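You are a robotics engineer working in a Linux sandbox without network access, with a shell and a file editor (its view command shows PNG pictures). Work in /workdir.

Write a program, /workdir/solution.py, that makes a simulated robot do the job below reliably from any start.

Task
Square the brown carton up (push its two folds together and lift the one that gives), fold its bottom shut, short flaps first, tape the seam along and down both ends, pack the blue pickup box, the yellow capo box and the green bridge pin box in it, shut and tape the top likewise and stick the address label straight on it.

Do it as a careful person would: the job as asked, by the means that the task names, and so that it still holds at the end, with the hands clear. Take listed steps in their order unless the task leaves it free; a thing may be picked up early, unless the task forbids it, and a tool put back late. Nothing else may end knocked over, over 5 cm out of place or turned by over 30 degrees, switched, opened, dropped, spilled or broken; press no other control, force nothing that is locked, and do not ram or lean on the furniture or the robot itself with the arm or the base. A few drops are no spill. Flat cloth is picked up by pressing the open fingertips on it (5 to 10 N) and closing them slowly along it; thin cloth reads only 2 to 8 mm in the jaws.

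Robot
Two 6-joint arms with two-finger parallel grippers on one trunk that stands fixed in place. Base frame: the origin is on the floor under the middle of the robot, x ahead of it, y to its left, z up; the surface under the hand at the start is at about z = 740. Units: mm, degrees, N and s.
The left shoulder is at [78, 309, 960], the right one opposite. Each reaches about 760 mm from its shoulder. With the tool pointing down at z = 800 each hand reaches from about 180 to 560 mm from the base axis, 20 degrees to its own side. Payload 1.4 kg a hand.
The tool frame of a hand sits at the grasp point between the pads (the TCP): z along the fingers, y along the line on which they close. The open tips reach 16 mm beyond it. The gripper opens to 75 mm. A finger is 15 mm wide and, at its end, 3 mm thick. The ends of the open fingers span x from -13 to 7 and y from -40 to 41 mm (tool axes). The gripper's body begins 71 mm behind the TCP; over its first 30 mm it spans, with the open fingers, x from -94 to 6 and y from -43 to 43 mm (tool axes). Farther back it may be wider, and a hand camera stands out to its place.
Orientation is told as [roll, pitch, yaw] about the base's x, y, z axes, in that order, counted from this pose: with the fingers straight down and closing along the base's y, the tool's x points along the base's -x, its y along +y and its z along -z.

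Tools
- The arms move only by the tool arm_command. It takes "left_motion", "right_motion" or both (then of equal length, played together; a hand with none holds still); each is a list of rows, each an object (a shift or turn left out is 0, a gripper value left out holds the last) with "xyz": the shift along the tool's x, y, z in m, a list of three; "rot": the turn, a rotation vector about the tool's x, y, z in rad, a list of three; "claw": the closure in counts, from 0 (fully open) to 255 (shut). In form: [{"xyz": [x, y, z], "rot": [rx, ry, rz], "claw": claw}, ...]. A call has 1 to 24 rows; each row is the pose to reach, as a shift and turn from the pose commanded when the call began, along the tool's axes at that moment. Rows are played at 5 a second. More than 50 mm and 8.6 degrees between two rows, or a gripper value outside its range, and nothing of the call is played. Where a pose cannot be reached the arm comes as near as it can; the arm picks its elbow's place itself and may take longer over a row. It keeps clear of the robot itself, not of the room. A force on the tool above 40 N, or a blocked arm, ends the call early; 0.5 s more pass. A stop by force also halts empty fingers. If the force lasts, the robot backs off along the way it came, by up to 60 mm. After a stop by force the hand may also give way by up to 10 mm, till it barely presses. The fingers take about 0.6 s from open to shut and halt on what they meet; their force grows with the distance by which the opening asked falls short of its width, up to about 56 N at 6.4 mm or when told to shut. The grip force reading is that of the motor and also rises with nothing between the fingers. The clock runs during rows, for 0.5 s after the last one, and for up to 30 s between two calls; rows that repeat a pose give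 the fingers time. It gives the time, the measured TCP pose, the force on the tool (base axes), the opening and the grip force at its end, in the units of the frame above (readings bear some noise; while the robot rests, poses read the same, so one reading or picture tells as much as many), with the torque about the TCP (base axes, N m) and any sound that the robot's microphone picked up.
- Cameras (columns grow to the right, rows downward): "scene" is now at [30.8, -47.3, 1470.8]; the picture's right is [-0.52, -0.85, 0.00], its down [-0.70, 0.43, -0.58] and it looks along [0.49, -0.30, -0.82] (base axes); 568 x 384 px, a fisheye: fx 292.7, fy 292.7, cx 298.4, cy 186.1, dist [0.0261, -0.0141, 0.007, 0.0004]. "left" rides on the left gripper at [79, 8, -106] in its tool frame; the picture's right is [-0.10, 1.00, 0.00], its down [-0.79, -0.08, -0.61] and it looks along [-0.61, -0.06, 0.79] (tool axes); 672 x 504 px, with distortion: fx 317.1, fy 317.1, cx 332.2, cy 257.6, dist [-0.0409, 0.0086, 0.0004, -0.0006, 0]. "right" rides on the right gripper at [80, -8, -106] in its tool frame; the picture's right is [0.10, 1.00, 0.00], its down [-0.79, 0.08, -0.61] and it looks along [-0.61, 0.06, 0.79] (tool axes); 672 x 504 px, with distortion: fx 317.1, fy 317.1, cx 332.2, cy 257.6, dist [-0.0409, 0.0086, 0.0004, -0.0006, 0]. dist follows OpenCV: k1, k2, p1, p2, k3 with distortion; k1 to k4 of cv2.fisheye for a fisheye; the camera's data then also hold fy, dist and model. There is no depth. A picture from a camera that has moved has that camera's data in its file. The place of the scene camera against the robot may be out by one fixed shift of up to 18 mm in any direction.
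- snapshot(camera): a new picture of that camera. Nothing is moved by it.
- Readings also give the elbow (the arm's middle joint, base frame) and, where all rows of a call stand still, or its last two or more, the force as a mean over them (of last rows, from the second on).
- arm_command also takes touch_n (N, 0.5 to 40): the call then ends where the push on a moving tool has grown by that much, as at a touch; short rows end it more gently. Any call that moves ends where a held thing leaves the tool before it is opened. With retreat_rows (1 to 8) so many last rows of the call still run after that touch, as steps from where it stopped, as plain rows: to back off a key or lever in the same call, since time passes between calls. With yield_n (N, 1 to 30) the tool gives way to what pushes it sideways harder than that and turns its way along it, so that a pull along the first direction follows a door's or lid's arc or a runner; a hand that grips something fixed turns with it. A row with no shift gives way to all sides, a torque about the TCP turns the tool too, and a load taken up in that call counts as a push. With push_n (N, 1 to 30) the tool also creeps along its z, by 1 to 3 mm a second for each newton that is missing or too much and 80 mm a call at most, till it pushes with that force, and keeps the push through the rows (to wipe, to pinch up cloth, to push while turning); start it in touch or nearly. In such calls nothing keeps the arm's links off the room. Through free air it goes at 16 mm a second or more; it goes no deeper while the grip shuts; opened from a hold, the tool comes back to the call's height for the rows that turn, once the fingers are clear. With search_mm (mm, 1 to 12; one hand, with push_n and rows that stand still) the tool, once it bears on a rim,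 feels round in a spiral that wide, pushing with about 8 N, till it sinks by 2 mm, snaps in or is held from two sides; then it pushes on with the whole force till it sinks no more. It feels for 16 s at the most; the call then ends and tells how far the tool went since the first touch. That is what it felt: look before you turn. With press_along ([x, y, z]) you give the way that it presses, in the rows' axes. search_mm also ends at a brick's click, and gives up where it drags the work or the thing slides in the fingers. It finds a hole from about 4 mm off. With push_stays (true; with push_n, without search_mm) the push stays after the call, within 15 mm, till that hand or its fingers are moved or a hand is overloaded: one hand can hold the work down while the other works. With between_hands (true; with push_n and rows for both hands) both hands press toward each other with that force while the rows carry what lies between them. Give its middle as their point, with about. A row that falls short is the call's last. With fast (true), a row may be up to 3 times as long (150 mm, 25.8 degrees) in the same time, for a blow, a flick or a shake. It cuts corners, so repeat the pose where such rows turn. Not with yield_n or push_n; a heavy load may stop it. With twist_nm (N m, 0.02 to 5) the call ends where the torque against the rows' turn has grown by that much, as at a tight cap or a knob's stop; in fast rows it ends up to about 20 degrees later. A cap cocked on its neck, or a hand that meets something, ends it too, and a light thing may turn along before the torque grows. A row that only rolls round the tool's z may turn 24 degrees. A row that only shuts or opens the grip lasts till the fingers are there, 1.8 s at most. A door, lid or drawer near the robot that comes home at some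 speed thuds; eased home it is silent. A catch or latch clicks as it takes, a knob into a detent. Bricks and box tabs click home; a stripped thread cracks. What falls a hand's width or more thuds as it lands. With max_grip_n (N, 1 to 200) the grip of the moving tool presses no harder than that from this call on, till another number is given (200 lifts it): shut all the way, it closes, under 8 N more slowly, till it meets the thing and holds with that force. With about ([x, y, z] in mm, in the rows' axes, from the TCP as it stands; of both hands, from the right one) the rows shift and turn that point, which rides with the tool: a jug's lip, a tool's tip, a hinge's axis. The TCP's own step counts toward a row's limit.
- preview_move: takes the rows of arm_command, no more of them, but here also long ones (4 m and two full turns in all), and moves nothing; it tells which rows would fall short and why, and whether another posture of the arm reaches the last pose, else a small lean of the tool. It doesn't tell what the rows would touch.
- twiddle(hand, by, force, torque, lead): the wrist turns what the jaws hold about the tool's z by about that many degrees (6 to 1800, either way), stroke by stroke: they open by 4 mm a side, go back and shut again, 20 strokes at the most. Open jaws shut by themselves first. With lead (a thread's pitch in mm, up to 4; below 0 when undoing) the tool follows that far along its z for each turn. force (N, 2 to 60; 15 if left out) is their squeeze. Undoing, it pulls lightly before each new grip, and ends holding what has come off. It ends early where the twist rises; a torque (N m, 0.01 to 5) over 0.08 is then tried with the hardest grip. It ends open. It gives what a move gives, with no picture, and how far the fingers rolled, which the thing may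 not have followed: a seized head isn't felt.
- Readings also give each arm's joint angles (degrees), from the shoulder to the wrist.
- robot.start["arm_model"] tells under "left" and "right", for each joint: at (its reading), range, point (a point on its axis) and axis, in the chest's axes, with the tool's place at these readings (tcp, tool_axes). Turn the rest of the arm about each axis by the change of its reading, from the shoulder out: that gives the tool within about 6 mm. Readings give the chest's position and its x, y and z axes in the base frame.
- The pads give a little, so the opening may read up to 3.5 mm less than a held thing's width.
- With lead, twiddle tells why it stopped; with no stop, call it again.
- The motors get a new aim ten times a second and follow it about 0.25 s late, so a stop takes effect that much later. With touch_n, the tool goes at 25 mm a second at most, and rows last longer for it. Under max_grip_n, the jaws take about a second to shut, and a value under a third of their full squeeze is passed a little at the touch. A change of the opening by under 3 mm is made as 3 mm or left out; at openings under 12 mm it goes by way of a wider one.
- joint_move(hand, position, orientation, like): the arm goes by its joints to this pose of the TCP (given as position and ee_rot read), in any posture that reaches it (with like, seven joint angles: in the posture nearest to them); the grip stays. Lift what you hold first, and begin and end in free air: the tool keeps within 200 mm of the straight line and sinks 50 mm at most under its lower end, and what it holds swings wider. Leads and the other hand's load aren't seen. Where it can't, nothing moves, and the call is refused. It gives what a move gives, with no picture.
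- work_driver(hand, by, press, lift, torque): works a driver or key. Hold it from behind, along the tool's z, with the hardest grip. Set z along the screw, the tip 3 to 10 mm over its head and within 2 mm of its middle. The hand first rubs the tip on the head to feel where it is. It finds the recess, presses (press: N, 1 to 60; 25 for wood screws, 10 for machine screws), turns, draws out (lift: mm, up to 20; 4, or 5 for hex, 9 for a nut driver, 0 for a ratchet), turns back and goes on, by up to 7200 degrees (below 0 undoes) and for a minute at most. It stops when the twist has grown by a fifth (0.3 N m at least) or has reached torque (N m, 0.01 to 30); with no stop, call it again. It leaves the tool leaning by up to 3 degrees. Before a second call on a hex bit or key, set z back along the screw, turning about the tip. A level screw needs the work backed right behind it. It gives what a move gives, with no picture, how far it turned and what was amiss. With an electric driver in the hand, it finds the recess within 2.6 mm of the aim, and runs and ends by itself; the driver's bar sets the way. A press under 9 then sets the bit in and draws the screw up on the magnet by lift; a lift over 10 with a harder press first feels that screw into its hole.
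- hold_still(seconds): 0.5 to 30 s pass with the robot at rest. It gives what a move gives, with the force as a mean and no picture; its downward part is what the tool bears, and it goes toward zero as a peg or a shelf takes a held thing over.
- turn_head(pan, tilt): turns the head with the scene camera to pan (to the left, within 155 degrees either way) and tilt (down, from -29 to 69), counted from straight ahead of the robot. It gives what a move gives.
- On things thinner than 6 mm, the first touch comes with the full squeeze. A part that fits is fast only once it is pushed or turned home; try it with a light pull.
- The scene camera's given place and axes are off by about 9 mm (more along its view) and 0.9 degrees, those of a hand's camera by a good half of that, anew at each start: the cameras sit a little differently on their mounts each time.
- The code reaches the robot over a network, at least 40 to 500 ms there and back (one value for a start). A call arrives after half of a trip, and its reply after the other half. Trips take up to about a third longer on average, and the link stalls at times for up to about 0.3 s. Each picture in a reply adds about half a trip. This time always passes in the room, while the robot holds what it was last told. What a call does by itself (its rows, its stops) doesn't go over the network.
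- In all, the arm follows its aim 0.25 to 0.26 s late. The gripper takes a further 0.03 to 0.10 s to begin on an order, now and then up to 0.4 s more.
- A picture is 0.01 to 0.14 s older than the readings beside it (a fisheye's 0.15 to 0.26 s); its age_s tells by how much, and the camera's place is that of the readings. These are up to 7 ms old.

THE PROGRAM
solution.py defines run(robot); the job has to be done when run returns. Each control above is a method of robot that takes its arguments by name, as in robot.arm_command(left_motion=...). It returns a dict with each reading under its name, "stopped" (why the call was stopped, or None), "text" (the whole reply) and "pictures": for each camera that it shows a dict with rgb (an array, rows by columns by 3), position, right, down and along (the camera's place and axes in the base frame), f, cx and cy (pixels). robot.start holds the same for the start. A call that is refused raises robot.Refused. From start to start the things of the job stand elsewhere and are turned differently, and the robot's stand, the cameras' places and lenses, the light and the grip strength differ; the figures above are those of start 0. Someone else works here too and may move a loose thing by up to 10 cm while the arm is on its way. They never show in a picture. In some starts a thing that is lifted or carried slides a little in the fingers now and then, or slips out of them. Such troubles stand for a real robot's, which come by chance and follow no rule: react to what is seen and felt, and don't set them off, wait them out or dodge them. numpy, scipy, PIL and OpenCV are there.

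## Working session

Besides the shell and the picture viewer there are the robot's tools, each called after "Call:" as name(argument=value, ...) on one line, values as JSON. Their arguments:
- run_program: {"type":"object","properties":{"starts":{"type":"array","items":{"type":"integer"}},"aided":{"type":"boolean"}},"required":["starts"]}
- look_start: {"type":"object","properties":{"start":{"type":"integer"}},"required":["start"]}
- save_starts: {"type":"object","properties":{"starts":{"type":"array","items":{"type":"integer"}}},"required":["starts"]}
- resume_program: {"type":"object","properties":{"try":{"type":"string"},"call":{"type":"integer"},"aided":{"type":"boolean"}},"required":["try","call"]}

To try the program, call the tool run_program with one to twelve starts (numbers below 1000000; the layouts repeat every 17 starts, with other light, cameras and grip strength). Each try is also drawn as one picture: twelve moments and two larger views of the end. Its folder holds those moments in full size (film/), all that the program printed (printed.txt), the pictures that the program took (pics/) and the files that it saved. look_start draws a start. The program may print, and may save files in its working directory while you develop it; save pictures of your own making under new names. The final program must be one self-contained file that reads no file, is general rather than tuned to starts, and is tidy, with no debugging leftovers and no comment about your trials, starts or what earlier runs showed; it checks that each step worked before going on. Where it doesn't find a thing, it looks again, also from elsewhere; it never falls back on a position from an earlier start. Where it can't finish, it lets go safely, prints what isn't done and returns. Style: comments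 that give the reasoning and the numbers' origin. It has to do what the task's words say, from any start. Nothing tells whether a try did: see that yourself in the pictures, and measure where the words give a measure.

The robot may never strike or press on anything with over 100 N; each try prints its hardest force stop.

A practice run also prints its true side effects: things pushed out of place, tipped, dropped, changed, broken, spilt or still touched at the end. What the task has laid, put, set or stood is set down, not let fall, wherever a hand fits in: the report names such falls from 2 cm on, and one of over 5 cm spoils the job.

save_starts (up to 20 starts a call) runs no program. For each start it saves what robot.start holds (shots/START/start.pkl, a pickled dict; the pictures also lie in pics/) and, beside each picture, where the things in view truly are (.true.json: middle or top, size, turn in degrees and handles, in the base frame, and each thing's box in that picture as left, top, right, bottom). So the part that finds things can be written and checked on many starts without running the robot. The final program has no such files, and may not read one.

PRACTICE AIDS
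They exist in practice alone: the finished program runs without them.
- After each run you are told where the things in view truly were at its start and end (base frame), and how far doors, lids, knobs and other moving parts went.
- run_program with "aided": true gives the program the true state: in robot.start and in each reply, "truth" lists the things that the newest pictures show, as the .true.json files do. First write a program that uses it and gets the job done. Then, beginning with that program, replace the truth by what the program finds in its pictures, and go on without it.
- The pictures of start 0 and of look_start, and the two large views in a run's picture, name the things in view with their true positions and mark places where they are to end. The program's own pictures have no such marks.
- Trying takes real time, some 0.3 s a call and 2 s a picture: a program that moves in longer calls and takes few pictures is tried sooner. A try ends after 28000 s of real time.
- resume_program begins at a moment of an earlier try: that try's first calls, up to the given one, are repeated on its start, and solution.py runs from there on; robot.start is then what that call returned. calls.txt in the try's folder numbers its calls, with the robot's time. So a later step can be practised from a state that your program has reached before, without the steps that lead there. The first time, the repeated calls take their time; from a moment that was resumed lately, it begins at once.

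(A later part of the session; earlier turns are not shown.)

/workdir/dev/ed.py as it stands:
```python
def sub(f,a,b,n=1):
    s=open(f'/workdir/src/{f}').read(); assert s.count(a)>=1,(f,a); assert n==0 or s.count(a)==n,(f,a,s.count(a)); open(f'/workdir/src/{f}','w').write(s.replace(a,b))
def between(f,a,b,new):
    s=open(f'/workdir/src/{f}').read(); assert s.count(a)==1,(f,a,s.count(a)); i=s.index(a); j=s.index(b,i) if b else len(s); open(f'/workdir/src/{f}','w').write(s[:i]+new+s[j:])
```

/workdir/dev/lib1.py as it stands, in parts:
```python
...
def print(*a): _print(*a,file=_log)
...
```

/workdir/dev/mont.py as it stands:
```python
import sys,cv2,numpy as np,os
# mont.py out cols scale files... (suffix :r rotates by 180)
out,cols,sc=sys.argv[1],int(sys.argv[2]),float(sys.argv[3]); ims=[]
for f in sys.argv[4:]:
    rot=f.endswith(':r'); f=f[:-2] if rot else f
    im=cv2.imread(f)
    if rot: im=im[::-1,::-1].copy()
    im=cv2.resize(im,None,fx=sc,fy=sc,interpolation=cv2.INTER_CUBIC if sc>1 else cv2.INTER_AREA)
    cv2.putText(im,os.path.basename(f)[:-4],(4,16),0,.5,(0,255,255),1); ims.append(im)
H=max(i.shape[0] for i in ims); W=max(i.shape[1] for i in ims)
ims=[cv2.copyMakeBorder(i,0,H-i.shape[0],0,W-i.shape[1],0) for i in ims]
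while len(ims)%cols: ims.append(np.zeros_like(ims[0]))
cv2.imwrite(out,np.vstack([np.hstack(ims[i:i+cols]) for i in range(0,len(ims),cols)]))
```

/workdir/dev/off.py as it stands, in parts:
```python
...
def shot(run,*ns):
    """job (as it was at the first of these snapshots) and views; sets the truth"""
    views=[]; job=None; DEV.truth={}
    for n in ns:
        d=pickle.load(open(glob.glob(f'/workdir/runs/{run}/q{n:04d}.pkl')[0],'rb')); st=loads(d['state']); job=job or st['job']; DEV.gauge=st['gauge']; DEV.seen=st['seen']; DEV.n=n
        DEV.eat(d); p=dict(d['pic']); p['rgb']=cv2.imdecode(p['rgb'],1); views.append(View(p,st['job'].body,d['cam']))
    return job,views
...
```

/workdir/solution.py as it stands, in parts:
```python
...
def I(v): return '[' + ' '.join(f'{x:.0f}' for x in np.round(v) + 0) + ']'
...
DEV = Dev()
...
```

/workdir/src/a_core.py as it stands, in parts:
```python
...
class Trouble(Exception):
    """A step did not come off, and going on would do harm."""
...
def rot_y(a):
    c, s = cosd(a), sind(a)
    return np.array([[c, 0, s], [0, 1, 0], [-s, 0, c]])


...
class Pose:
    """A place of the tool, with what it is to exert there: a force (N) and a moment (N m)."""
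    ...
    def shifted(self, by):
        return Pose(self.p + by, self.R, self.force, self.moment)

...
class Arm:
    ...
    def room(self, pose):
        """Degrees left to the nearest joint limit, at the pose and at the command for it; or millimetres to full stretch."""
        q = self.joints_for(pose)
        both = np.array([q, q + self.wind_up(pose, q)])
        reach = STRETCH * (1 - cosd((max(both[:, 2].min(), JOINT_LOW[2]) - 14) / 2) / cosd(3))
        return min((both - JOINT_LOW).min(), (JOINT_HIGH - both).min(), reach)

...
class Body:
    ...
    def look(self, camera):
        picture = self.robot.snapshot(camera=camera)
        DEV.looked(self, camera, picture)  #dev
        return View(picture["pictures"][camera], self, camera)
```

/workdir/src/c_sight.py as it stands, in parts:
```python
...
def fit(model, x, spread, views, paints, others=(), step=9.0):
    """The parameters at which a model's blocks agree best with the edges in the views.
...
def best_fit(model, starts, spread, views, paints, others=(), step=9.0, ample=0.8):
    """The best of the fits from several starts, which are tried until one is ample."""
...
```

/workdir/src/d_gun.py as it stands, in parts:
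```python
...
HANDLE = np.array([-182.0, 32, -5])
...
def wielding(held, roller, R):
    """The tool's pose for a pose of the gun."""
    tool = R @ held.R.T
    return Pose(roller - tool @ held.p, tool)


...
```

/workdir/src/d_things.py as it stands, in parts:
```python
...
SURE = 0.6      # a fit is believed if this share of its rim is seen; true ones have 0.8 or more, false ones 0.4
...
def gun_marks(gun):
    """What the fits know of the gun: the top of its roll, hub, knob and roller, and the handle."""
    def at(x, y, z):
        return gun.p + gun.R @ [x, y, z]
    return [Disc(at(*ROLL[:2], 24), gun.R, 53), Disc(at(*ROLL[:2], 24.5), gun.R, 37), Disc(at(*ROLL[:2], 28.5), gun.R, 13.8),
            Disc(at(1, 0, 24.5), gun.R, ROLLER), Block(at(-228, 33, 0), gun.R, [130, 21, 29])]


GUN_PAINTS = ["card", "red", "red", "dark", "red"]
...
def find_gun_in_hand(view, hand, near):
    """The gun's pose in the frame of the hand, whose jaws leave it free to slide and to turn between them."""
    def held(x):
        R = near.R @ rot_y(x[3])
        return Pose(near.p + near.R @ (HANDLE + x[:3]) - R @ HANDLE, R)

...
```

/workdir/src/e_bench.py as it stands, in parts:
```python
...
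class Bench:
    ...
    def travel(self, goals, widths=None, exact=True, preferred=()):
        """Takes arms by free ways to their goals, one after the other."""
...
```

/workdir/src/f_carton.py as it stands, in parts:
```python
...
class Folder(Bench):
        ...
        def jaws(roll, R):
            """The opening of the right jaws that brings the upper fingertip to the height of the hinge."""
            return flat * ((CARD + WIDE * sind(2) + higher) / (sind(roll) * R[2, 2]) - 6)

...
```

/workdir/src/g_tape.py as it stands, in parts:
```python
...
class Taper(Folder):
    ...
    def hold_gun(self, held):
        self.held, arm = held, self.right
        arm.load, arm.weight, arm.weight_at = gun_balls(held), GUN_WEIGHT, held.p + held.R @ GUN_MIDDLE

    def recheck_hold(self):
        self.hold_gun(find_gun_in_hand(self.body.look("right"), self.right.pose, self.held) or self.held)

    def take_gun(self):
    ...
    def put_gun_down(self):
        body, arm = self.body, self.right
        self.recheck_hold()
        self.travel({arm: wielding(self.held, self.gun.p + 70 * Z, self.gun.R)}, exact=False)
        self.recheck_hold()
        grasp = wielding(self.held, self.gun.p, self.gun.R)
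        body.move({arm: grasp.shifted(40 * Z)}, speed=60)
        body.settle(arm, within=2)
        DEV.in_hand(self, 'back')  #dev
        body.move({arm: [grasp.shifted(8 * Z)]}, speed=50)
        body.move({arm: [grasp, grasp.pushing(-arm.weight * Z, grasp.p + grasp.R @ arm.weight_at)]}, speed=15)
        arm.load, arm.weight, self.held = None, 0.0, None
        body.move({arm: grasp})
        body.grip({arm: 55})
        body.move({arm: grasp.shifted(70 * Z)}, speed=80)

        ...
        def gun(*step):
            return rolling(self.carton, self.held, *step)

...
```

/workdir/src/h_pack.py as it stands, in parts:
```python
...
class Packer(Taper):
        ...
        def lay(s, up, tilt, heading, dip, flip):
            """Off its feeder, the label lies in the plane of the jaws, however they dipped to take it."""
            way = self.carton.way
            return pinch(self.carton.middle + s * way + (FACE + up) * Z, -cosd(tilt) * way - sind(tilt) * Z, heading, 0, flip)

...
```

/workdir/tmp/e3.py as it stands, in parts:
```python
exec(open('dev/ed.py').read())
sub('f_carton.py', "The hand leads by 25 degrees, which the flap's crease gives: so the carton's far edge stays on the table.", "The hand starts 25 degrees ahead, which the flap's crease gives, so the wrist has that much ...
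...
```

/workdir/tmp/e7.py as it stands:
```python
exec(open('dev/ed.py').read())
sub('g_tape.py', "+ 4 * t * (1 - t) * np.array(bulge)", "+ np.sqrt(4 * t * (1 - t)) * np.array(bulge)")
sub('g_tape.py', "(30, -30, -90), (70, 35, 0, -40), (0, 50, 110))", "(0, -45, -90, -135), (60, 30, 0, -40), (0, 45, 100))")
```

```bash
cd /workdir && sed -n '/^def gun_/,/^def find_label/p' src/d_things.py | head -90; sed -n '/^def fit(/,$p' src/c_sight.py; ls runs/107_start66/v07[89]*
```

```text
def gun_marks(gun):
    """What the fits know of the gun: the top of its roll, hub, knob and roller, and the handle."""
    def at(x, y, z):
        return gun.p + gun.R @ [x, y, z]
    return [Disc(at(*ROLL[:2], 24), gun.R, 53), Disc(at(*ROLL[:2], 24.5), gun.R, 37), Disc(at(*ROLL[:2], 28.5), gun.R, 13.8),
            Disc(at(1, 0, 24.5), gun.R, ROLLER), Block(at(-228, 33, 0), gun.R, [130, 21, 29])]


GUN_PAINTS = ["card", "red", "red", "dark", "red"]


def find_gun(views, others, near=None):
    """The gun lying on its plate: flat, or else propped up on something."""
    def lying(x):
        R = rot_z(x[2]) @ rot_y(x[4]) @ rot_x(x[5])
        lowest = min((R @ [along, across, -28])[2] for along, across in ((12, 0), (-60, 90), (-150, 90), (-160, 20)))
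        return Pose([*x[:2] - (R @ ROLL)[:2], TABLE - lowest + x[3]], R)

    @functools.cache
    def anywhere():
        red = [Block([0, 0, TABLE + 45], np.eye(3), [62, 62, 1]), Block([-126, -27, 0], np.eye(3), [130, 24, 1])]
        return list(candidates(views, "red", red, *AREA, np.arange(-180, 180, 8), others, 3))

    def starts(tilts):
        if near:
            yield [*(near.p + near.R @ ROLL)[:2], yaw_of(near.R), 0, *Rotation.from_matrix(near.R).as_euler("ZYX", True)[1:] * (len(tilts) > 1)]
        yield from ([*start, 0, *tilt] for start in anywhere() for tilt in tilts)

    best, merit = None, SURE
    for tilts, loose, doubt in (([(0, 0)], [7, 7, 4, 2, 0.1, 0.1], 0), ([(12, 0), (6, 10), (6, -10), (-8, 0)], [10, 10, 5, 4, 7, 7], 0.12)):
        if merit < 0.78:
            x, share = best_fit(lambda x: gun_marks(lying(x)), starts(tilts), loose, views, GUN_PAINTS, others, 7, 0.7)
            DEV.note('gun', x, round(share, 2))  #dev
            if share > merit + (doubt if best else 0):
                best, merit = lying(x), share
    return best


def find_gun_in_hand(view, hand, near):
    """The gun's pose in the frame of the hand, whose jaws leave it free to slide and to turn between them."""
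    def held(x):
        R = near.R @ rot_y(x[3])
        return Pose(near.p + near.R @ (HANDLE + x[:3]) - R @ HANDLE, R)

    x, share = best_fit(lambda x: gun_marks(Pose(hand.p + hand.R @ held(x).p, hand.R @ held(x).R)),
                        ([0, 0, 0, degrees] for degrees in (0, 10, -10)), [6, 1, 4, 5], [view], GUN_PAINTS, step=4, ample=SURE)
    DEV.note('      held', x, round(share, 2))  #dev
    return held(x) if share > SURE - 0.1 else None


def find_label(views, others, near=None):
def fit(model, x, spread, views, paints, others=(), step=9.0):
    """The parameters at which a model's blocks agree best with the edges in the views.

    spread is how far they may be from x. Also returns the share of its rim that is then seen, from 0 to 1.
    """
    x, spread, n = np.array(x, float), np.array(spread, float), len(x)
    first, chance = x, np.random.default_rng(0)
    for share, starts in ((1, 24), (0.25, 6), (0.05, 1)):
        blocks = model(x)
        outlines = [o for o in (Outline(view, blocks, others, step) for view in views) if len(o.block) > 3]
        if not outlines:
            return x, 0.0
        trials = [model(x + 0.01 * change) for change in np.diag(spread)]
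        rates, found = [], []
        for k, outline in enumerate(outlines):
            # Each picture may be out by a shift of its own: a hand's camera by 0.15 degrees and 0.7 mm.
            far = np.linalg.norm(outline.points(blocks) - outline.view.p, axis=1, keepdims=True)
            rate = np.zeros((len(outline.block), n + 2 * len(outlines)))
            rate[:, :n] = np.column_stack([outline.shifts(trial) for trial in trials]) / 0.01
            rate[:, n + 2 * k:n + 2 * k + 2] = outline.normal * (np.hypot(0.8, 220 / far) if outline.view.arm else 0.5)
            rates.append(rate)
            wide = np.percentile(np.linalg.norm(rate[:, :n], axis=1), 80)
            found.append(outline.edges(paints, int(min(4 + 2 * share * wide, 60))))
        rate, (where, merit) = np.vstack(rates), (np.vstack(part) for part in zip(*found))
        prior = np.r_[(first - x) / spread, np.zeros(2 * len(outlines))]
        moves = np.zeros((starts, len(prior)))
        moves[1:, :n] = chance.normal(0, 0.9 * share, (starts - 1, n))
        loose = share * np.linalg.norm(rate[:, :n], axis=1)
        for part in (0.5, 0.35, 0.25, 0.17, 0.12, 0.08, 0.05, 0.03, 0.01, 0, 0):   # expectation maximisation, ever stricter
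            blur = (part * loose) ** 2 + 0.8 ** 2
            miss = where - (moves @ rate.T)[..., None]
            belief = merit * np.exp(-miss ** 2 / (2 * blur[:, None]))
            total = STRAY + belief.sum(2)
            weight = 0.2 / (blur * total)       # neighbouring points err alike, so five count as one
            normal = (rate.T * (weight * belief.sum(2))[:, None]) @ rate + np.eye(len(prior))
            moves = np.linalg.solve(normal, ((weight * (belief * where).sum(2)) @ rate + prior)[..., None])[..., 0]
        best = np.argmax(0.2 * np.log(total).sum(1) - ((moves - prior) ** 2).sum(1) / 2)
        x = x + spread * moves[best, :n]
    rim = np.concatenate([outline.rim for outline in outlines])
    DEV.fitted = outlines, moves[best, n:].reshape(-1, 2), total[best] > 0.2, np.sqrt(np.diag(np.linalg.inv(normal[best])))[:n] * spread  #dev
    return x, (total[best][rim] > 0.2).sum() / (rim.sum() + 4)


def from_above(views, paint, height, low, high, others=(), step=5.0):
    """A map of a colour on a level plane, as the mean of the views; and the places of its cells."""
    cells = np.stack(np.meshgrid(*map(np.arange, low, high, (step, step)), [height], indexing="ij"), -1)[:, :, 0]
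    seen = [view.sees(cells, others) for view in views]
    found = sum(sees * view.paint(paint, view.pixels(cells)) for view, sees in zip(views, seen))
    return (found / np.maximum(sum(seen), 1)).astype(np.float32), cells


def candidates(views, paint, blocks, low, high, yaws, others=(), most=4, step=5.0):
    """Places (x, y, yaw) at which a colour fills the ground plan of some blocks, and ends round it."""
    reach = int(max(np.linalg.norm(block.p[:2]) + np.linalg.norm(block.half[:2]) for block in blocks) / step) + 6
    # Seen at a slant, a thing smears over any one plane; only its plan is covered both high up and low down.
    (upper, cells), (lower, _) = (from_above(views, paint, blocks[0].p[2] + up * blocks[0].half[2], np.subtract(low, step * reach),
                                             np.add(high, step * reach), others, step) for up in (0.8, -0.8))
    plan = np.minimum(upper, lower)
    grid, scores = np.stack(np.mgrid[-reach:reach + 1, -reach:reach + 1, :1], -1)[:, :, 0] * step, []
    for yaw in yaws:
        inside = np.any([(abs((grid @ rot_z(yaw) - block.p * [1, 1, 0]) @ block.R) <= block.half).all(2) for block in blocks], 0)
        ring = cv2.dilate(inside.astype(np.uint8), np.ones((9, 9), np.uint8)) - inside
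        scores.append(cv2.matchTemplate(plan, (inside / inside.sum() - ring / ring.sum()).astype(np.float32), cv2.TM_CCORR))
    scores, places = np.array(scores), []
    for _ in range(most):
        k, i, j = np.unravel_index(scores.argmax(), scores.shape)
        if scores[k, i, j] > 0.12:
            places.append([*cells[i + reach, j + reach, :2], yaws[k]])
        scores[max(k - 1, 0):k + 2, max(i - 4, 0):i + 5, max(j - 4, 0):j + 5] = -1
    return places


def best_fit(model, starts, spread, views, paints, others=(), step=9.0, ample=0.8):
    """The best of the fits from several starts, which are tried until one is ample."""
    best = (None, 0.0)
    for start in starts:
        found = fit(model, start, spread, views, paints, others, step)
        if 0.25 < found[1] <= ample:        # partly on the thing; from there, the rest may be in reach
            found = max(found, fit(model, found[0], spread, views, paints, others, step), key=lambda found: found[1])
        best = max(best, found, key=lambda found: found[1])
        if best[1] > ample:
            break
    return best
runs/107_start66/v0786s.jpg
runs/107_start66/v0787r.jpg
runs/107_start66/v0791r.jpg
runs/107_start66/v0792s.jpg
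runs/107_start66/v0793r.jpg
runs/107_start66/v0795s.jpg
runs/107_start66/v0796l.jpg
```

```bash
cd /workdir && python3 dev/mont.py tmp/m.png 3 0.6 runs/107_start66/v0787r.jpg runs/107_start66/v0791r.jpg runs/107_start66/v0792s.jpg && sed -n 1,30p dev/off.py | cut -c1-220
```

```text
# offline helper: from off import *  (library + loaders of saved pictures)
import glob,sys
exec(''.join(open(f).read() for f in sorted(glob.glob('/workdir/src/*.py')))+open('/workdir/dev/devlib.py').read())
class Fake:
    def __init__(s,reply): s.start=dict(reply,text='')
def recs(run): return [pickle.load(open(f,'rb')) for f in sorted(glob.glob(f'/workdir/runs/{run}/p[0-9]*.pkl'))]
def view_of(d,b=None,cal=False):
    b=b or Body(Fake(d['reply'])); b.take(dict(d['reply'],text=''))
    if cal:
        for a,c in zip(b.arms,d['cal'][0]): a.offset,a.shift,a.camera=c
        b.head=d['cal'][1]
    p=dict(d['pic']); p['rgb']=cv2.imdecode(p['rgb'],1); return View(p,b,d['cam'])
def shot(run,*ns):
    """job (as it was at the first of these snapshots) and views; sets the truth"""
    views=[]; job=None; DEV.truth={}
    for n in ns:
        d=pickle.load(open(glob.glob(f'/workdir/runs/{run}/q{n:04d}.pkl')[0],'rb')); st=loads(d['state']); job=job or st['job']; DEV.gauge=st['gauge']; DEV.seen=st['seen']; DEV.n=n
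        DEV.eat(d); p=dict(d['pic']); p['rgb']=cv2.imdecode(p['rgb'],1); views.append(View(p,st['job'].body,d['cam']))
    return job,views
class Dry:
    """a robot that goes exactly where it is told"""
    class Refused(Exception): pass
    def __init__(s,reply):
        s.start=s.r=dict(reply,stopped=None,text='',pictures={}); s.rows=0
        s.pose={h:Pose(reply[h+'_position'],rpy(*reply[h+'_ee_rot'])) for h in('left','right')}
    def arm_command(s,**k):
        s.r=dict(s.r)
        for h in s.pose:
            if h+'_motion' in k:
                m=k[h+'_motion'][-1]; n=len(k[h+'_motion'])
```

View /workdir/tmp/m.png

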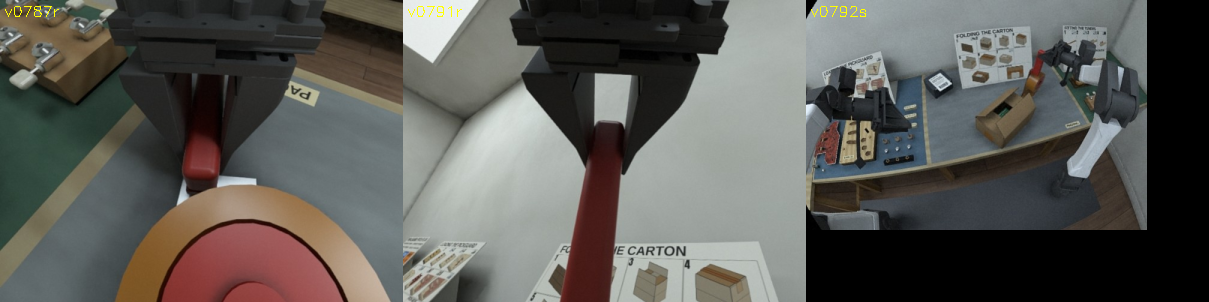

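```bash
cd /workdir && cat > tmp/e4.py <<'EOF'
exec(open('dev/ed.py').read())
sub('d_things.py', '''                        ([0, 0, 0, degrees] for degrees in (0, 10, -10)), [6, 1, 4, 5], [view], GUN_PAINTS, step=4, ample=SURE)
''', '''                        ([slid, 0, 0, degrees] for slid in (0, 20, -20, 40, 60, 80, 100) for degrees in (0, 10, -10)),
                        [6, 1, 4, 5], [view], GUN_PAINTS, step=4, ample=SURE)
''')
EOF
python3 tmp/e4.py; grep -n "^SURE" src/*.py; cat > tmp/t2.py <<'EOF'
from off import *
import glob
DEV.note=print
for f in sorted(glob.glob('/workdir/runs/107_start66/v0[78]*r.jpg')):
    n=int(f[-9:-5])
    if 786<n<832:
        job,v=shot('107_start66',n)
        if job.held:
            t=time.time(); h=find_gun_in_hand(v[0],job.right.pose,job.held); print(n,round(time.time()-t,1), h and I(h.p-job.held.p))
EOF
export OMP_NUM_THREADS=1 OPENBLAS_NUM_THREADS=1; dev/py tmp/t2.py
```

```text
src/d_things.py:10:SURE = 0.6      # a fit is believed if this share of its rim is seen; true ones have 0.8 or more, false ones 0.4
      held [ 0.5 -1.6 -0.3  1.1] 0.72
787 0.2 [0 2 4]
      held [62.  -2.5 -3.5 -9.8] 0.61
791 0.4 [62 2 -17]
      held [ 61.8  -2.5  -3.6 -10. ] 0.61
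793 0.3 [62 2 -18]
      held [61.2 -1.6 -3.6 -7. ] 0.67
809 0.6 [62 2 -8]
      held [60.7 -1.6 -4.  -5.9] 0.65
821 0.4 [61 2 -4]
      held [61.  -0.7 -8.8 -1.7] 0.74
824 0.3 [59 1 14]
      held [60.5 -0.7 -8.9 -1.8] 0.74
830 0.3 [59 1 14]
```

```bash
cd /workdir && cat > tmp/e5.py <<'EOF'
exec(open('dev/ed.py').read())
sub('d_things.py', 'return held(x) if share > SURE - 0.1 else None', 'return held(x) if share > SURE - 0.2 else None')
sub('g_tape.py', '''    def recheck_hold(self):
        self.hold_gun(find_gun_in_hand(self.body.look("right"), self.right.pose, self.held) or self.held)
''', '''    def recheck_hold(self, strict=True):
        """Follows the gun as it slides in the jaws. Beyond 3 cm its roll leaves the picture, and it has to be taken anew."""
        held = find_gun_in_hand(self.body.look("right"), self.right.pose, self.held)
        self.hold_gun(held or self.held)
        if strict and (not held or np.linalg.norm(held.p + held.R @ HANDLE) > 30):
            raise Trouble("the gun has slipped in the jaws")
''')
sub('g_tape.py', '''        self.recheck_hold()
        self.travel({arm: wielding(self.held, self.gun.p + 70 * Z, self.gun.R)}, exact=False)
        self.recheck_hold()
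''', '''        self.recheck_hold(strict=False)
        self.travel({arm: wielding(self.held, self.gun.p + 70 * Z, self.gun.R)}, exact=False)
        self.recheck_hold(strict=False)
''')
EOF
python3 tmp/e5.py; cat > tmp/t2.py <<'EOF'
from off import *
import glob,re
DEV.note=lambda *a:None
for run in sorted(glob.glob('/workdir/runs/10[67]_start*')):
    o=[]
    for f in sorted(glob.glob(run+'/v*r.jpg'))[10::3]:
        n=int(f[-9:-5]); job,v=shot(run[14:],n)
        if job.held and len(o)<4:
            hand,near=job.right.pose,job.held
            def held(x):
                R = near.R @ rot_y(x[3])
                return Pose(near.p + near.R @ (HANDLE + x[:3]) - R @ HANDLE, R)
            m=lambda x: gun_marks(Pose(hand.p + hand.R @ held(x).p, hand.R @ held(x).R))
            a=best_fit(m,[[0,0,0,0]],[6,1,4,5],v,GUN_PAINTS,step=4,ample=SURE)
            b=max([(s,x[0]) for x,s in (fit(m,[sl,0,0,d],[6,1,4,5],v,GUN_PAINTS,step=4) for sl in (40,60,80,100) for d in (0,10,-10)) if x[0]>25])
            o.append(f'{a[1]:.2f}/{b[0]:.2f} off {np.linalg.norm(near.p+near.R@HANDLE):.0f}')
    print(run[14:],*o,sep=' | ')
EOF
export OMP_NUM_THREADS=1 OPENBLAS_NUM_THREADS=1; dev/py tmp/t2.py
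```

```text
106_start48 | 0.82/0.22 off 2 | 0.82/0.14 off 3 | 0.79/0.20 off 3 | 0.85/0.17 off 0
106_start49 | 0.85/0.19 off 0 | 0.82/0.17 off 2 | 0.90/0.20 off 2 | 0.69/0.09 off 2
106_start50 | 0.63/0.13 off 0 | 0.68/0.15 off 3 | 0.72/0.11 off 3 | 0.62/0.10 off 3
106_start52 | 0.70/0.17 off 0 | 0.64/0.12 off 3 | 0.69/0.00 off 3 | 0.61/0.09 off 4
106_start53 | 0.72/0.20 off 0 | 0.68/0.09 off 2 | 0.71/0.10 off 3 | 0.61/0.12 off 3
106_start59 | 0.62/0.12 off 0 | 0.68/0.15 off 3 | 0.72/0.10 off 3 | 0.58/0.17 off 3
106_start62 | 0.84/0.15 off 0 | 0.86/0.19 off 3 | 0.90/0.20 off 3 | 0.70/0.15 off 3
106_start77 | 0.83/0.15 off 0 | 0.79/0.19 off 4 | 0.91/0.38 off 4 | 0.66/0.15 off 5
107_start55 | 0.78/0.14 off 0 | 0.87/0.13 off 3 | 0.87/0.16 off 3 | 0.80/0.11 off 3
107_start63 | 0.81/0.15 off 0 | 0.90/0.18 off 2 | 0.82/0.15 off 2 | 0.79/0.15 off 3
107_start66 | 0.75/0.12 off 0 | 0.81/0.12 off 2 | 0.76/0.13 off 3 | 0.54/0.22 off 3
107_start68 | 0.83/0.18 off 0 | 0.87/0.17 off 2 | 0.83/0.14 off 2 | 0.67/0.13 off 3
107_start69 | 0.71/0.13 off 0 | 0.75/0.16 off 3 | 0.84/0.00 off 3 | 0.65/0.08 off 3
107_start75 | 0.82/0.17 off 1 | 0.90/0.18 off 1 | 0.84/0.22 off 2 | 0.86/0.17 off 0
107_start78 | 0.86/0.15 off 2 | 0.87/0.15 off 2 | 0.83/0.19 off 2
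107_start81 | 0.81/0.18 off 3 | 0.81/0.16 off 3 | 0.82/0.14 off 3 | 0.80/0.16 off 3
```

```bash
cd /workdir && cat > tmp/e6.py <<'EOF'
exec(open('dev/ed.py').read())
sub('g_tape.py', '''        self.recheck_hold(strict=False)
        self.travel({arm: wielding(self.held, self.gun.p + 70 * Z, self.gun.R)}, exact=False)
''', '''        self.recheck_hold(strict=False)
        # If it has slid in the jaws, the wrist may not get it quite back to where it lay.
        slid = (self.held.p @ self.held.R + HANDLE)[0] * self.gun.R[:, 0]
        self.gun = max((self.gun.shifted(t * slid) for t in (0, 0.5, 1)),
                       key=lambda gun: min(2, *(arm.room(wielding(self.held, gun.p + up * Z, gun.R)) for up in (0, 70))))
        self.travel({arm: wielding(self.held, self.gun.p + 70 * Z, self.gun.R)}, exact=False)
''')
EOF
python3 tmp/e6.py; for f in $(grep -l "leant" runs/10[4-7]_start*/log.txt); do echo $f; grep -E "^==|leant|TROUBLE" $f | grep -B1 leant | cut -c1-140; done;  grep -B3 "TROUBLE an arm fell short" runs/10[5-7]_start*/log.txt | cut -c1-330; for f in $(grep -l "TROUBLE stopped.*left the tool" runs/10[5-7]_start*/log.txt); do echo $f; grep -E "^==|TROUBLE" $f | grep -B1 -A2 "left the tool" | cut -c1-100; done
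```

```text
runs/107_start55/log.txt
== 268 tape the bottom #1 (543 s)
344 TEXT ['the left forearm leant on something, up to 6 N']
345 TEXT ['the left forearm leant on something, up to 7 N']
346 TEXT ['the left forearm leant on something, up to 8 N']
347 TEXT ['the left forearm leant on something, up to 7 N']
348 TEXT ['the left forearm leant on something, up to 7 N']
349 TEXT ['the left forearm leant on something, up to 4 N']
runs/107_start78/log.txt
== 427 make room #1 (700 s)
434 TEXT ['the right forearm leant on something, up to 5 N']
435 TEXT ['the right forearm leant on something, up to 5 N']
436 TEXT ['the right forearm leant on something, up to 5 N']
437 TEXT ['the right forearm leant on something, up to 6 N']
438 TEXT ['the right forearm leant on something, up to 6 N']
runs/106_start62/log.txt-box blue pickup box [100.  52.  36.] [254.3  80.3 111.1  -0.2] 0.84
runs/106_start62/log.txt-   414 blue pickup box  err [-2 1 0]
runs/106_start62/log.txt-418 TEXT ["right hand out of reach, approached as far as the arm can: row 2 (row 2: the arm would meet the robot's body; short by 4.0 mm and 0.0 degrees)"]
runs/106_start62/log.txt:418 TROUBLE an arm fell short
--
runs/106_start62/log.txt-box blue pickup box [100.  52.  36.] [254.6  80.5 111.   -0.2] 0.85
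runs/106_start62/log.txt-   440 blue pickup box  err [-2 1 0]
runs/106_start62/log.txt-445 TEXT ["right hand out of reach, approached as far as the arm can: row 3 (row 3: the arm would meet the robot's body; short by 14.0 mm and 0.0 degrees)"]
runs/106_start62/log.txt:445 TROUBLE an arm fell short
runs/105_start54/log.txt
== 439 pack the blue pickup box #2 (656 s)
451 TROUBLE stopped in row 4 (right hand): the held thing left the tool; the commanded pose is now t
== 468 pack the blue pickup box #3 (687 s)
471 TROUBLE the blue pickup box is not where it was
runs/105_start58/log.txt
== 511 pack the yellow capo box #2 (816 s)
520 TROUBLE stopped in row 6 (right hand): the held thing left the tool; the commanded pose is now t
== 538 pack the yellow capo box #3 (855 s)
== 566 pack the yellow capo box #4 (887 s)
runs/106_start52/log.txt
== 478 pack the blue pickup box #1 (716 s)
488 TROUBLE stopped in row 4 (right hand): the held thing left the tool; the commanded pose is now t
== 506 pack the blue pickup box #2 (751 s)
== 537 pack the blue pickup box #3 (783 s)
```

```bash
cd /workdir && cat src/h_pack.py
```

```text
# ------------------------------------------------------ packing and labelling

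# Each box's place: how far behind the seam it is set down, and how high above the table. The hand gets
# into the carton only near its middle, and the short flaps need 6 cm at each end to be bent over. So
# the blue box is then shoved to the near wall, and the green one goes on the yellow one.
BERTHS = {"blue pickup box": (4, 7), "yellow capo box": (16, 7), "green bridge pin box": (16, 35)}


def taking(box, pitch, roll, flip, along=0):
    """The pose at which a hand holds a box across its width, by its upper 13 mm, so far toward the camera's side."""
    return tip_at(box.at(-along * cosd(flip), z=box.half[2] - 13), box.R @ rot_z(flip) @ rpy(roll, pitch, 0))


def span(box, pitch, roll, flip, along=0):
    """The opening at which the jaws meet a box. Turned against it, they do so with their heels, which slope at 43 degrees."""
    heel = min(7.5 + 13 * np.tan(np.radians(np.clip(43 + pitch, 0, 80))), box.half[0])
    return 2 * (box.half[1] + heel * abs(sind(flip))) / abs(cosd(flip))


def over(pose):
    """The place from which a hand comes down to a box: above it, and a little back along its fingers."""
    return pose.shifted(55 * unit(Z - pose.R[:, 2]))


def box_balls(box, tool):
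    """Balls round a box, in the frame of the tool that holds it."""
    inner = np.array(list(itertools.product((-1, 0, 1), (-1, 1), (-1, 1)))) * (box.half - 8)
    return np.column_stack([(box.p + inner @ box.R.T - tool.p) @ tool.R, np.full(len(inner), 10)])


def shows_inside(views, carton, name):
    """Whether a box's colour shows on a patch of the carton's floor as large as half of its smallest side."""
    cells = np.stack(np.mgrid[-105:106:5, -25:-24, -70:71:5], -1).reshape(-1, 3) @ carton.R.T + carton.middle
    area = max(25 * (view.sees(cells, carton.blocks()) * view.paint(name.split()[0], view.pixels(cells))).sum() for view in views)
    DEV.note('inside', name, round(area))  #dev
    return area > np.prod(BOXES[name][1:]) / 2


class Packer(Taper):
    """The steps with the boxes and the label."""

    def taking_ease(self, arm, box, how, around):
        take = taking(box, *how)
        return ease(self.shape(arm, min(span(box, *how) + 14, OPEN)), [(take, around), (over(take), around)], -1)

    def recheck_box(self, name, views):
        box = find_box(views, name, self.carton.blocks() + self.things([name]), self.boxes[name])
        if not box or np.linalg.norm(box.p - self.boxes[name].p) > 20 or abs(box.half - self.boxes[name].half).any():
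            raise Trouble(f"the {name} is not where it was")
        self.boxes[name] = box
        DEV.watched(self, name)  #dev

    def pick(self, arm, name, how):
        width = span(self.boxes[name], *how)
        self.approach(lambda: {arm: over(taking(self.boxes[name], *how))}, {arm: width + 14}, functools.partial(self.recheck_box, name))
        box = self.boxes[name]
        take = taking(box, *how)
        self.body.move({arm: take}, speed=60)
        self.seize(arm, name, 2 * box.half[1] - 6, width + 4, max_grip_n=30)
        del self.boxes[name]
        arm.load, self.carried = box_balls(box, take), (name, box, take)
        self.body.move({arm: over(take)}, speed=80)

    def put(self, arm, pose, up):
        """Sets down the box in a hand that is at pose + up, and goes back there."""
        body, (name, box, take) = self.body, self.carried
        body.move({arm: pose.shifted(up * 14 / up[2])}, speed=70)
        DEV.note('above', arm.pose.p - arm.goal.p)  #dev
        if arm.pose.apart(arm.goal)[0] > 14:
            body.move({arm: pose.shifted(up)}, speed=70)
            raise Trouble(f"something is in the way of the {name}")
        body.settle(arm, within=2)
        body.move({arm: pose.shifted(-2 * Z)}, speed=25)
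        DEV.note('down', arm.pose.p - arm.goal.p)  #dev
        turned, arm.load = pose.R @ take.R.T, None
        self.boxes[name] = Block(pose.p + turned @ (box.p - take.p), rot_z(yaw_of(turned @ box.R)), 2 * box.half)
        body.grip({arm: max(2 * box.half[1], arm.width + 3) + 7}, max_grip_n=200)
        body.move({arm: pose.shifted(up)}, speed=80)

    def draw_box_nearer(self, name):
        shift = self.draw_nearer(name, lambda: self.boxes[name], functools.partial(self.recheck_box, name))
        self.boxes[name].p += shift

    def relay(self, name, zone=()):
        """Moves a box to where the right hand can take it from straight above; or else just out of a zone."""
        box, around = self.boxes[name], self.around(without=[name])
        others = Obstacles([*self.things([name]), *self.carton.blocks(), *zone])

        def spots():
            grid = itertools.product(range(int(max(self.front + 55, 240)), 520, 20), range(-130, int(self.border) - 55, 20), range(0, 180, 30))
            for x, y, yaw in sorted(grid, key=lambda place: np.hypot(place[0] - 330, place[1])):
                spot = Block([x, y, box.p[2]], rot_z(yaw), 2 * box.half)
                if others.gaps(spot.skin())[1:].min() > 18:
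                    handy = max(self.taking_ease(self.right, spot, (8, 0, flip, 12), around) for flip in (0, 180))
                    if handy > 0.6 or zone:
                        yield np.hypot(x - 330, y) / 300 + (1 - handy) / 4, spot

        grasps, options = [], []
        # A hand that is rolled by more than 16 degrees misses the upper edge of the flattest box.
        for arm, pitch, roll, flip, twist in itertools.product(self.body.arms, range(-60, 61, 10), (0, 8, -8, 16, -16), (0, 180), (0, 14, -14, 26, -26)):
            how = (pitch, roll, flip + twist)
            found = self.taking_ease(arm, box, how, around) if span(box, *how) < OPEN - 8 else -1
            if found > -0.5:
                grasps.append((1 - found + abs(pitch) / 100 + abs(roll) / 25 + abs(twist) / 35, arm, how))
        DEV.note('grasps', [(round(g[0], 2), g[1].name, g[2]) for g in sorted(grasps, key=lambda g: g[0])[:2]])  #dev
        if min((grasp[0] for grasp in grasps), default=np.inf) > 1.3:      # none is both square to the box and well in reach
            with contextlib.suppress(Unreachable):
                return self.draw_box_nearer(name)
        places = list(itertools.islice(spots(), 40))
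        for cost, arm, how in sorted(grasps, key=lambda grasp: grasp[0])[:30]:
            shape = self.shape(arm, span(box, *how) + 7)
            for (far, spot), turned in itertools.product(places, (0, 180)):
                put = taking(spot, how[0], 0, how[2] + turned)
                options.append((cost + far, shape, [(put.shifted(up * Z), around) for up in (0, 55)], (arm, how, put)))
        arm, how, put = best_of(options, "move the " + name)
        DEV.note('dry', arm.name, how, put.p)  #dev
        self.pick(arm, name, how)
        self.travel({arm: put.shifted(55 * Z)})
        self.put(arm, put, 55 * Z)

    def contents(self):
        """The boxes in the carton."""
        carton = self.carton
        return {name: Block(carton.middle + carton.R @ box.p, carton.R @ box.R, 2 * box.half) for name, box in self.packed.items()}

    def behind_seam(self, box):
        """How far the middle of a box, and its farthest corner, lie behind the seam."""
        depths = (box.skin() - self.carton.middle) @ np.cross(self.carton.way, Z)
        return depths.mean(), depths.max()

    def over_carton(self):
        """The right hand's pose for looking into the carton, with the camera toward its right end."""
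        return tip_at(self.carton.middle + 150 * Z, leaning(np.cross(self.carton.way, Z), 3, -self.carton.way))

    def look_inside(self, name, near):
        """Finds a box in the carton, and counts it as packed if it is there."""
        self.travel({self.right: self.over_carton()}, {self.right: 0}, exact=False)
        views = self.glance(self.right)
        self.recheck_carton(views, False)
        carton, others = self.carton, [box for other, box in self.contents().items() if other != name]
        box = find_box(views, name, carton.blocks() + others, near, near.p[2] - near.half[2])
        self.packed.pop(name, None)
        if not box or (abs((box.p - carton.middle) @ carton.R) > [LONG / 2, TALL / 2, WIDE / 2]).any():
            box = near if shows_inside(views, carton, name) else None
        if box:
            self.packed[name] = Block((box.p - carton.middle) @ carton.R, carton.R.T @ box.R, 2 * box.half)
            self.boxes.pop(name, None)
        DEV.watched(self, name)  #dev

    def pack(self, name, choosy):
        """Sets a box down in the carton, lengthwise and midway between its ends; or first fetches it.

        The hand is nearly as long and as wide as the carton. Leaning a little toward the robot, it keeps
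        its wrist off the far flap.
        """
        arm, box, (lane, floor) = self.right, self.boxes.get(name), BERTHS[name]
        if not box or (abs((box.p - self.carton.middle) @ self.carton.R) < [LONG / 2, TALL, WIDE / 2]).all():
            # It has slipped from the hand, maybe into the carton.
            self.look_inside(name, box or Block(self.carton.middle - 30 * Z, axes(Z, self.carton.way), BOXES[name]))
            if name not in self.packed:
                raise Trouble(f"the {name} is not to be seen")
            return

        def berth(how, lean, sense, lane):
            """The hand's pose with the box in place, and the way up from there."""
            way, far, tilt = self.carton.way, np.cross(self.carton.way, Z), turn(-lean * self.carton.way)
            edge = self.carton.middle + (lane - box.half[1]) * far + (floor - FACE) * Z
            tilted = Block(edge + tilt @ (box.half[1] * far + box.half[2] * Z), tilt @ axes(Z, sense * way), 2 * box.half)
            return taking(tilted, *how), (TALL + FLAP + 25 - floor) * Z + (1.4 * lean - lane) * far

        shape, around, options = self.shape(arm, 2 * box.half[1] + 7), self.around(without=[name]), []
        inside = Obstacles([*self.carton.blocks(), *self.contents().values()])
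        for pitch, flip, along in itertools.product((8, 0), (0, 180), (0, 3, -3)):
            how = (pitch, 0, flip, 2 * pitch - 4 + along)
            found = self.taking_ease(arm, box, how, around)
            for lean, sense, aside in itertools.product((3, 7, 11), (1, -1), (0, 4)) if found > (0.2 if choosy else -0.5) else ():
                put, up = berth(how, lean, sense, lane + aside)
                options.append((lean / 100 + abs(along) / 50 + aside / 50 + (1 - found) / 2, shape,
                                [(put.shifted(t * up), inside) for t in (0, 1, 0.3, 0.6)], (how, lean, sense, lane + aside)))
        if not options:
            return self.relay(name)
        way = best_of(options, "pack the " + name, -0.25 if choosy else -1.2)
        self.pick(arm, name, way[0])
        self.approach(lambda: {arm: Pose.shifted(*berth(*way))}, None)
        self.put(arm, *berth(*way))
        self.look_inside(name, self.boxes[name])

    def shove(self, name):
        """Pushes a box in the carton against its near wall, and 4 mm on, for the arm's give."""
        body, arm, way = self.body, self.right, self.carton.way
        self.look_inside(name, self.contents()[name])
        if name not in self.packed:
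            return
        box, far = self.contents()[name], np.cross(way, Z)
        middle, back = self.behind_seam(box)
        behind, end = min(back + 17, 52), 2 * box.half[1] - WIDE / 2 + 4

        def tips(w, up):
            lean = np.interp(w, (-10, 47), (3, 15))     # so the hand's body keeps to the middle
            return tip_at(self.carton.middle + w * far + 4 * way + (box.p[2] + box.half[2] + up - self.carton.middle[2]) * Z, leaning(far, lean, -way))

        body.move({arm: [Pose(tips(0.45 * behind, 110).p, tips(0.45 * behind, 0).R), tips(behind, 15), tips(behind, -12)]}, speed=60)
        body.move({arm: [tips((behind + end) / 2, -12).pushing(-0.4 * far), tips(end, -12).pushing(-0.7 * far)]}, speed=40)
        body.settle(arm, within=3)
        body.move({arm: [tips(end + 8, 10), tips(0, 160)]}, speed=80)
        self.look_inside(name, Block(box.p + (box.half[1] - WIDE / 2 + 2 - middle) * far, box.R, 2 * box.half))

    # ---------------------------------------------------------------- the label

    def dab(self, s, up, force, lean, heading, spin):
        """The right hand's pose with its shut fingertips on the seam."""
        way = self.carton.way
        spot = self.carton.middle + s * way + (FACE + up) * Z
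        return touching(spot, -Z, leaning(rot_z(heading) @ way, lean, -way) @ rot_z(spin)).pushing(-force * Z, spot)

    def dabbing(self, places, other=None):
        shape, around = self.shape(self.right, 0), self.around(other=other)
        return best_of([(abs(how[0] - 25) / 100 + abs(how[1]) / 200, shape, [(self.dab(*place, *how), around) for place in places], how)
                        for how in itertools.product((15, 25, 35, 45), range(-90, 31, 30), range(-180, 180, 45))], "press the label on")

    def press(self, places, how):
        """Presses on the seam at each place in turn, and stays on the last; wiping would drag the carton along."""
        body, arm = self.body, self.right
        for k, s in enumerate(places):
            body.move({arm: [self.dab(s, 14, 0, *how) for s in places[max(k - 1, 0):k + 1]]}, speed=60)
            body.move({arm: [self.dab(s, 0, force, *how) for force in (0, 6)]}, speed=20)

    def stick_label(self):
        """Pulls the label off its feeder by the free end, and lays it along the seam, where the right hand presses it on."""
        body, left, right = self.body, self.left, self.right
        if not self.label:
            raise Trouble("the label is not to be seen")

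        def pinch(spot, along, heading, dip, flip):
            """The left hand's pose on a label that runs along this way from the spot."""
            across = unit(np.cross(along, Z))
            R = np.column_stack([across, along, np.cross(across, along)]) @ rot_z(heading)
            return tip_at(spot, axes(cosd(dip) * R[:, 1] - sind(dip) * R[:, 2], flip * R[:, 0]))

        def grasp(depth, up, *how):
            return pinch(self.label.at(y=depth - self.label.half[1], z=up), self.label.R[:, 1], *how)

        def lay(s, up, tilt, heading, dip, flip):
            """Off its feeder, the label lies in the plane of the jaws, however they dipped to take it."""
            way = self.carton.way
            return pinch(self.carton.middle + s * way + (FACE + up) * Z, -cosd(tilt) * way - sind(tilt) * Z, heading, 0, flip)

        def recheck(views):
            label = find_label(views, self.carton.blocks(), self.label)
            if not label or np.linalg.norm(label.p - self.label.p) > 20:
                raise Trouble("the label is not where it was")
            self.label = label
            DEV.watched(self, 'label')  #dev

        shape, around, options = self.shape(left, 26), self.around(without=["label"]), []
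        for hold in itertools.product((0, 12, -12, 24, -24, 36, -36), (12, 20, 28), (1, -1)):
            options.append((abs(hold[0]) / 60 + hold[1] / 50, shape, [(grasp(*step, *hold), around) for step in ((14, 0), (-30, 0), (-75, 30))] +
                            [(lay(43, up, tilt, *hold), Obstacles([])) for up, tilt in ((10, 27), (110, 12))], hold))
        hold = best_of(options, "take the label")
        how = self.dabbing(((-120, 70, 0), (-40, 0, 6), (0, 0, 6)), (self.shape(left, 26), lay(43, 12, 27, *hold), lay(43, 110, 12, *hold)))
        self.travel({right: self.dab(-120, 70, 0, *how)}, {right: 0})
        self.approach(lambda: {left: grasp(-30, 0, *hold)}, {left: 26}, recheck)
        body.move({left: grasp(14, 0, *hold)}, speed=40)
        body.settle(left)
        body.grip({left: 0})
        body.move({left: [grasp(depth, up, *hold) for depth, up in ((0, 4), (-30, 12), (-75, 30))]}, speed=30)
        # The label droops by 16 degrees from the jaws. They dip further as they sink, so that its free end touches first.
        left.load = np.array([[0, 0, TIP + 50, 30], [0, 0, TIP + 90, 45.0]])
        self.approach(lambda: {left: lay(43, 110, 12, *hold)}, None, lambda views: self.recheck_carton(views, False))
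        left.load = None
        DEV.in_hand(self, 'label')  #dev
        for up, tilt in ((70, 15), (45, 20), (25, 24)):
            body.move({left: lay(43, up, tilt, *hold)}, speed=25)
            body.settle(left)
        body.move({left: lay(43, 13, 27, *hold)}, speed=15)
        body.move({right: self.dab(-40, 40, 0, *how)}, speed=60)
        self.press((-40, -12), how)
        body.grip({left: 12})
        body.move({left: [lay(80, 16, 27, *hold), lay(130, 60, 27, *hold)]}, speed=25)
        body.move({right: [self.dab(-12, up, 0, *how) for up in (0, 60)]}, speed=60)

    def smooth_label(self):
        """Presses the label down along all of its length."""
        middle = (self.stuck.p - self.carton.middle) @ self.carton.way
        how = self.dabbing([(middle + s, up, force) for s in (-50, 50) for up, force in ((0, 6), (50, 0))])
        self.travel({self.right: self.dab(middle - 50, 50, 0, *how)}, {self.right: 0})
        self.press(middle + np.linspace(-50, 50, 6), how)
        self.body.move({self.right: [self.dab(middle + 50, up, 0, *how) for up in (0, 50)]}, speed=60)
        self.smoothed = True
```

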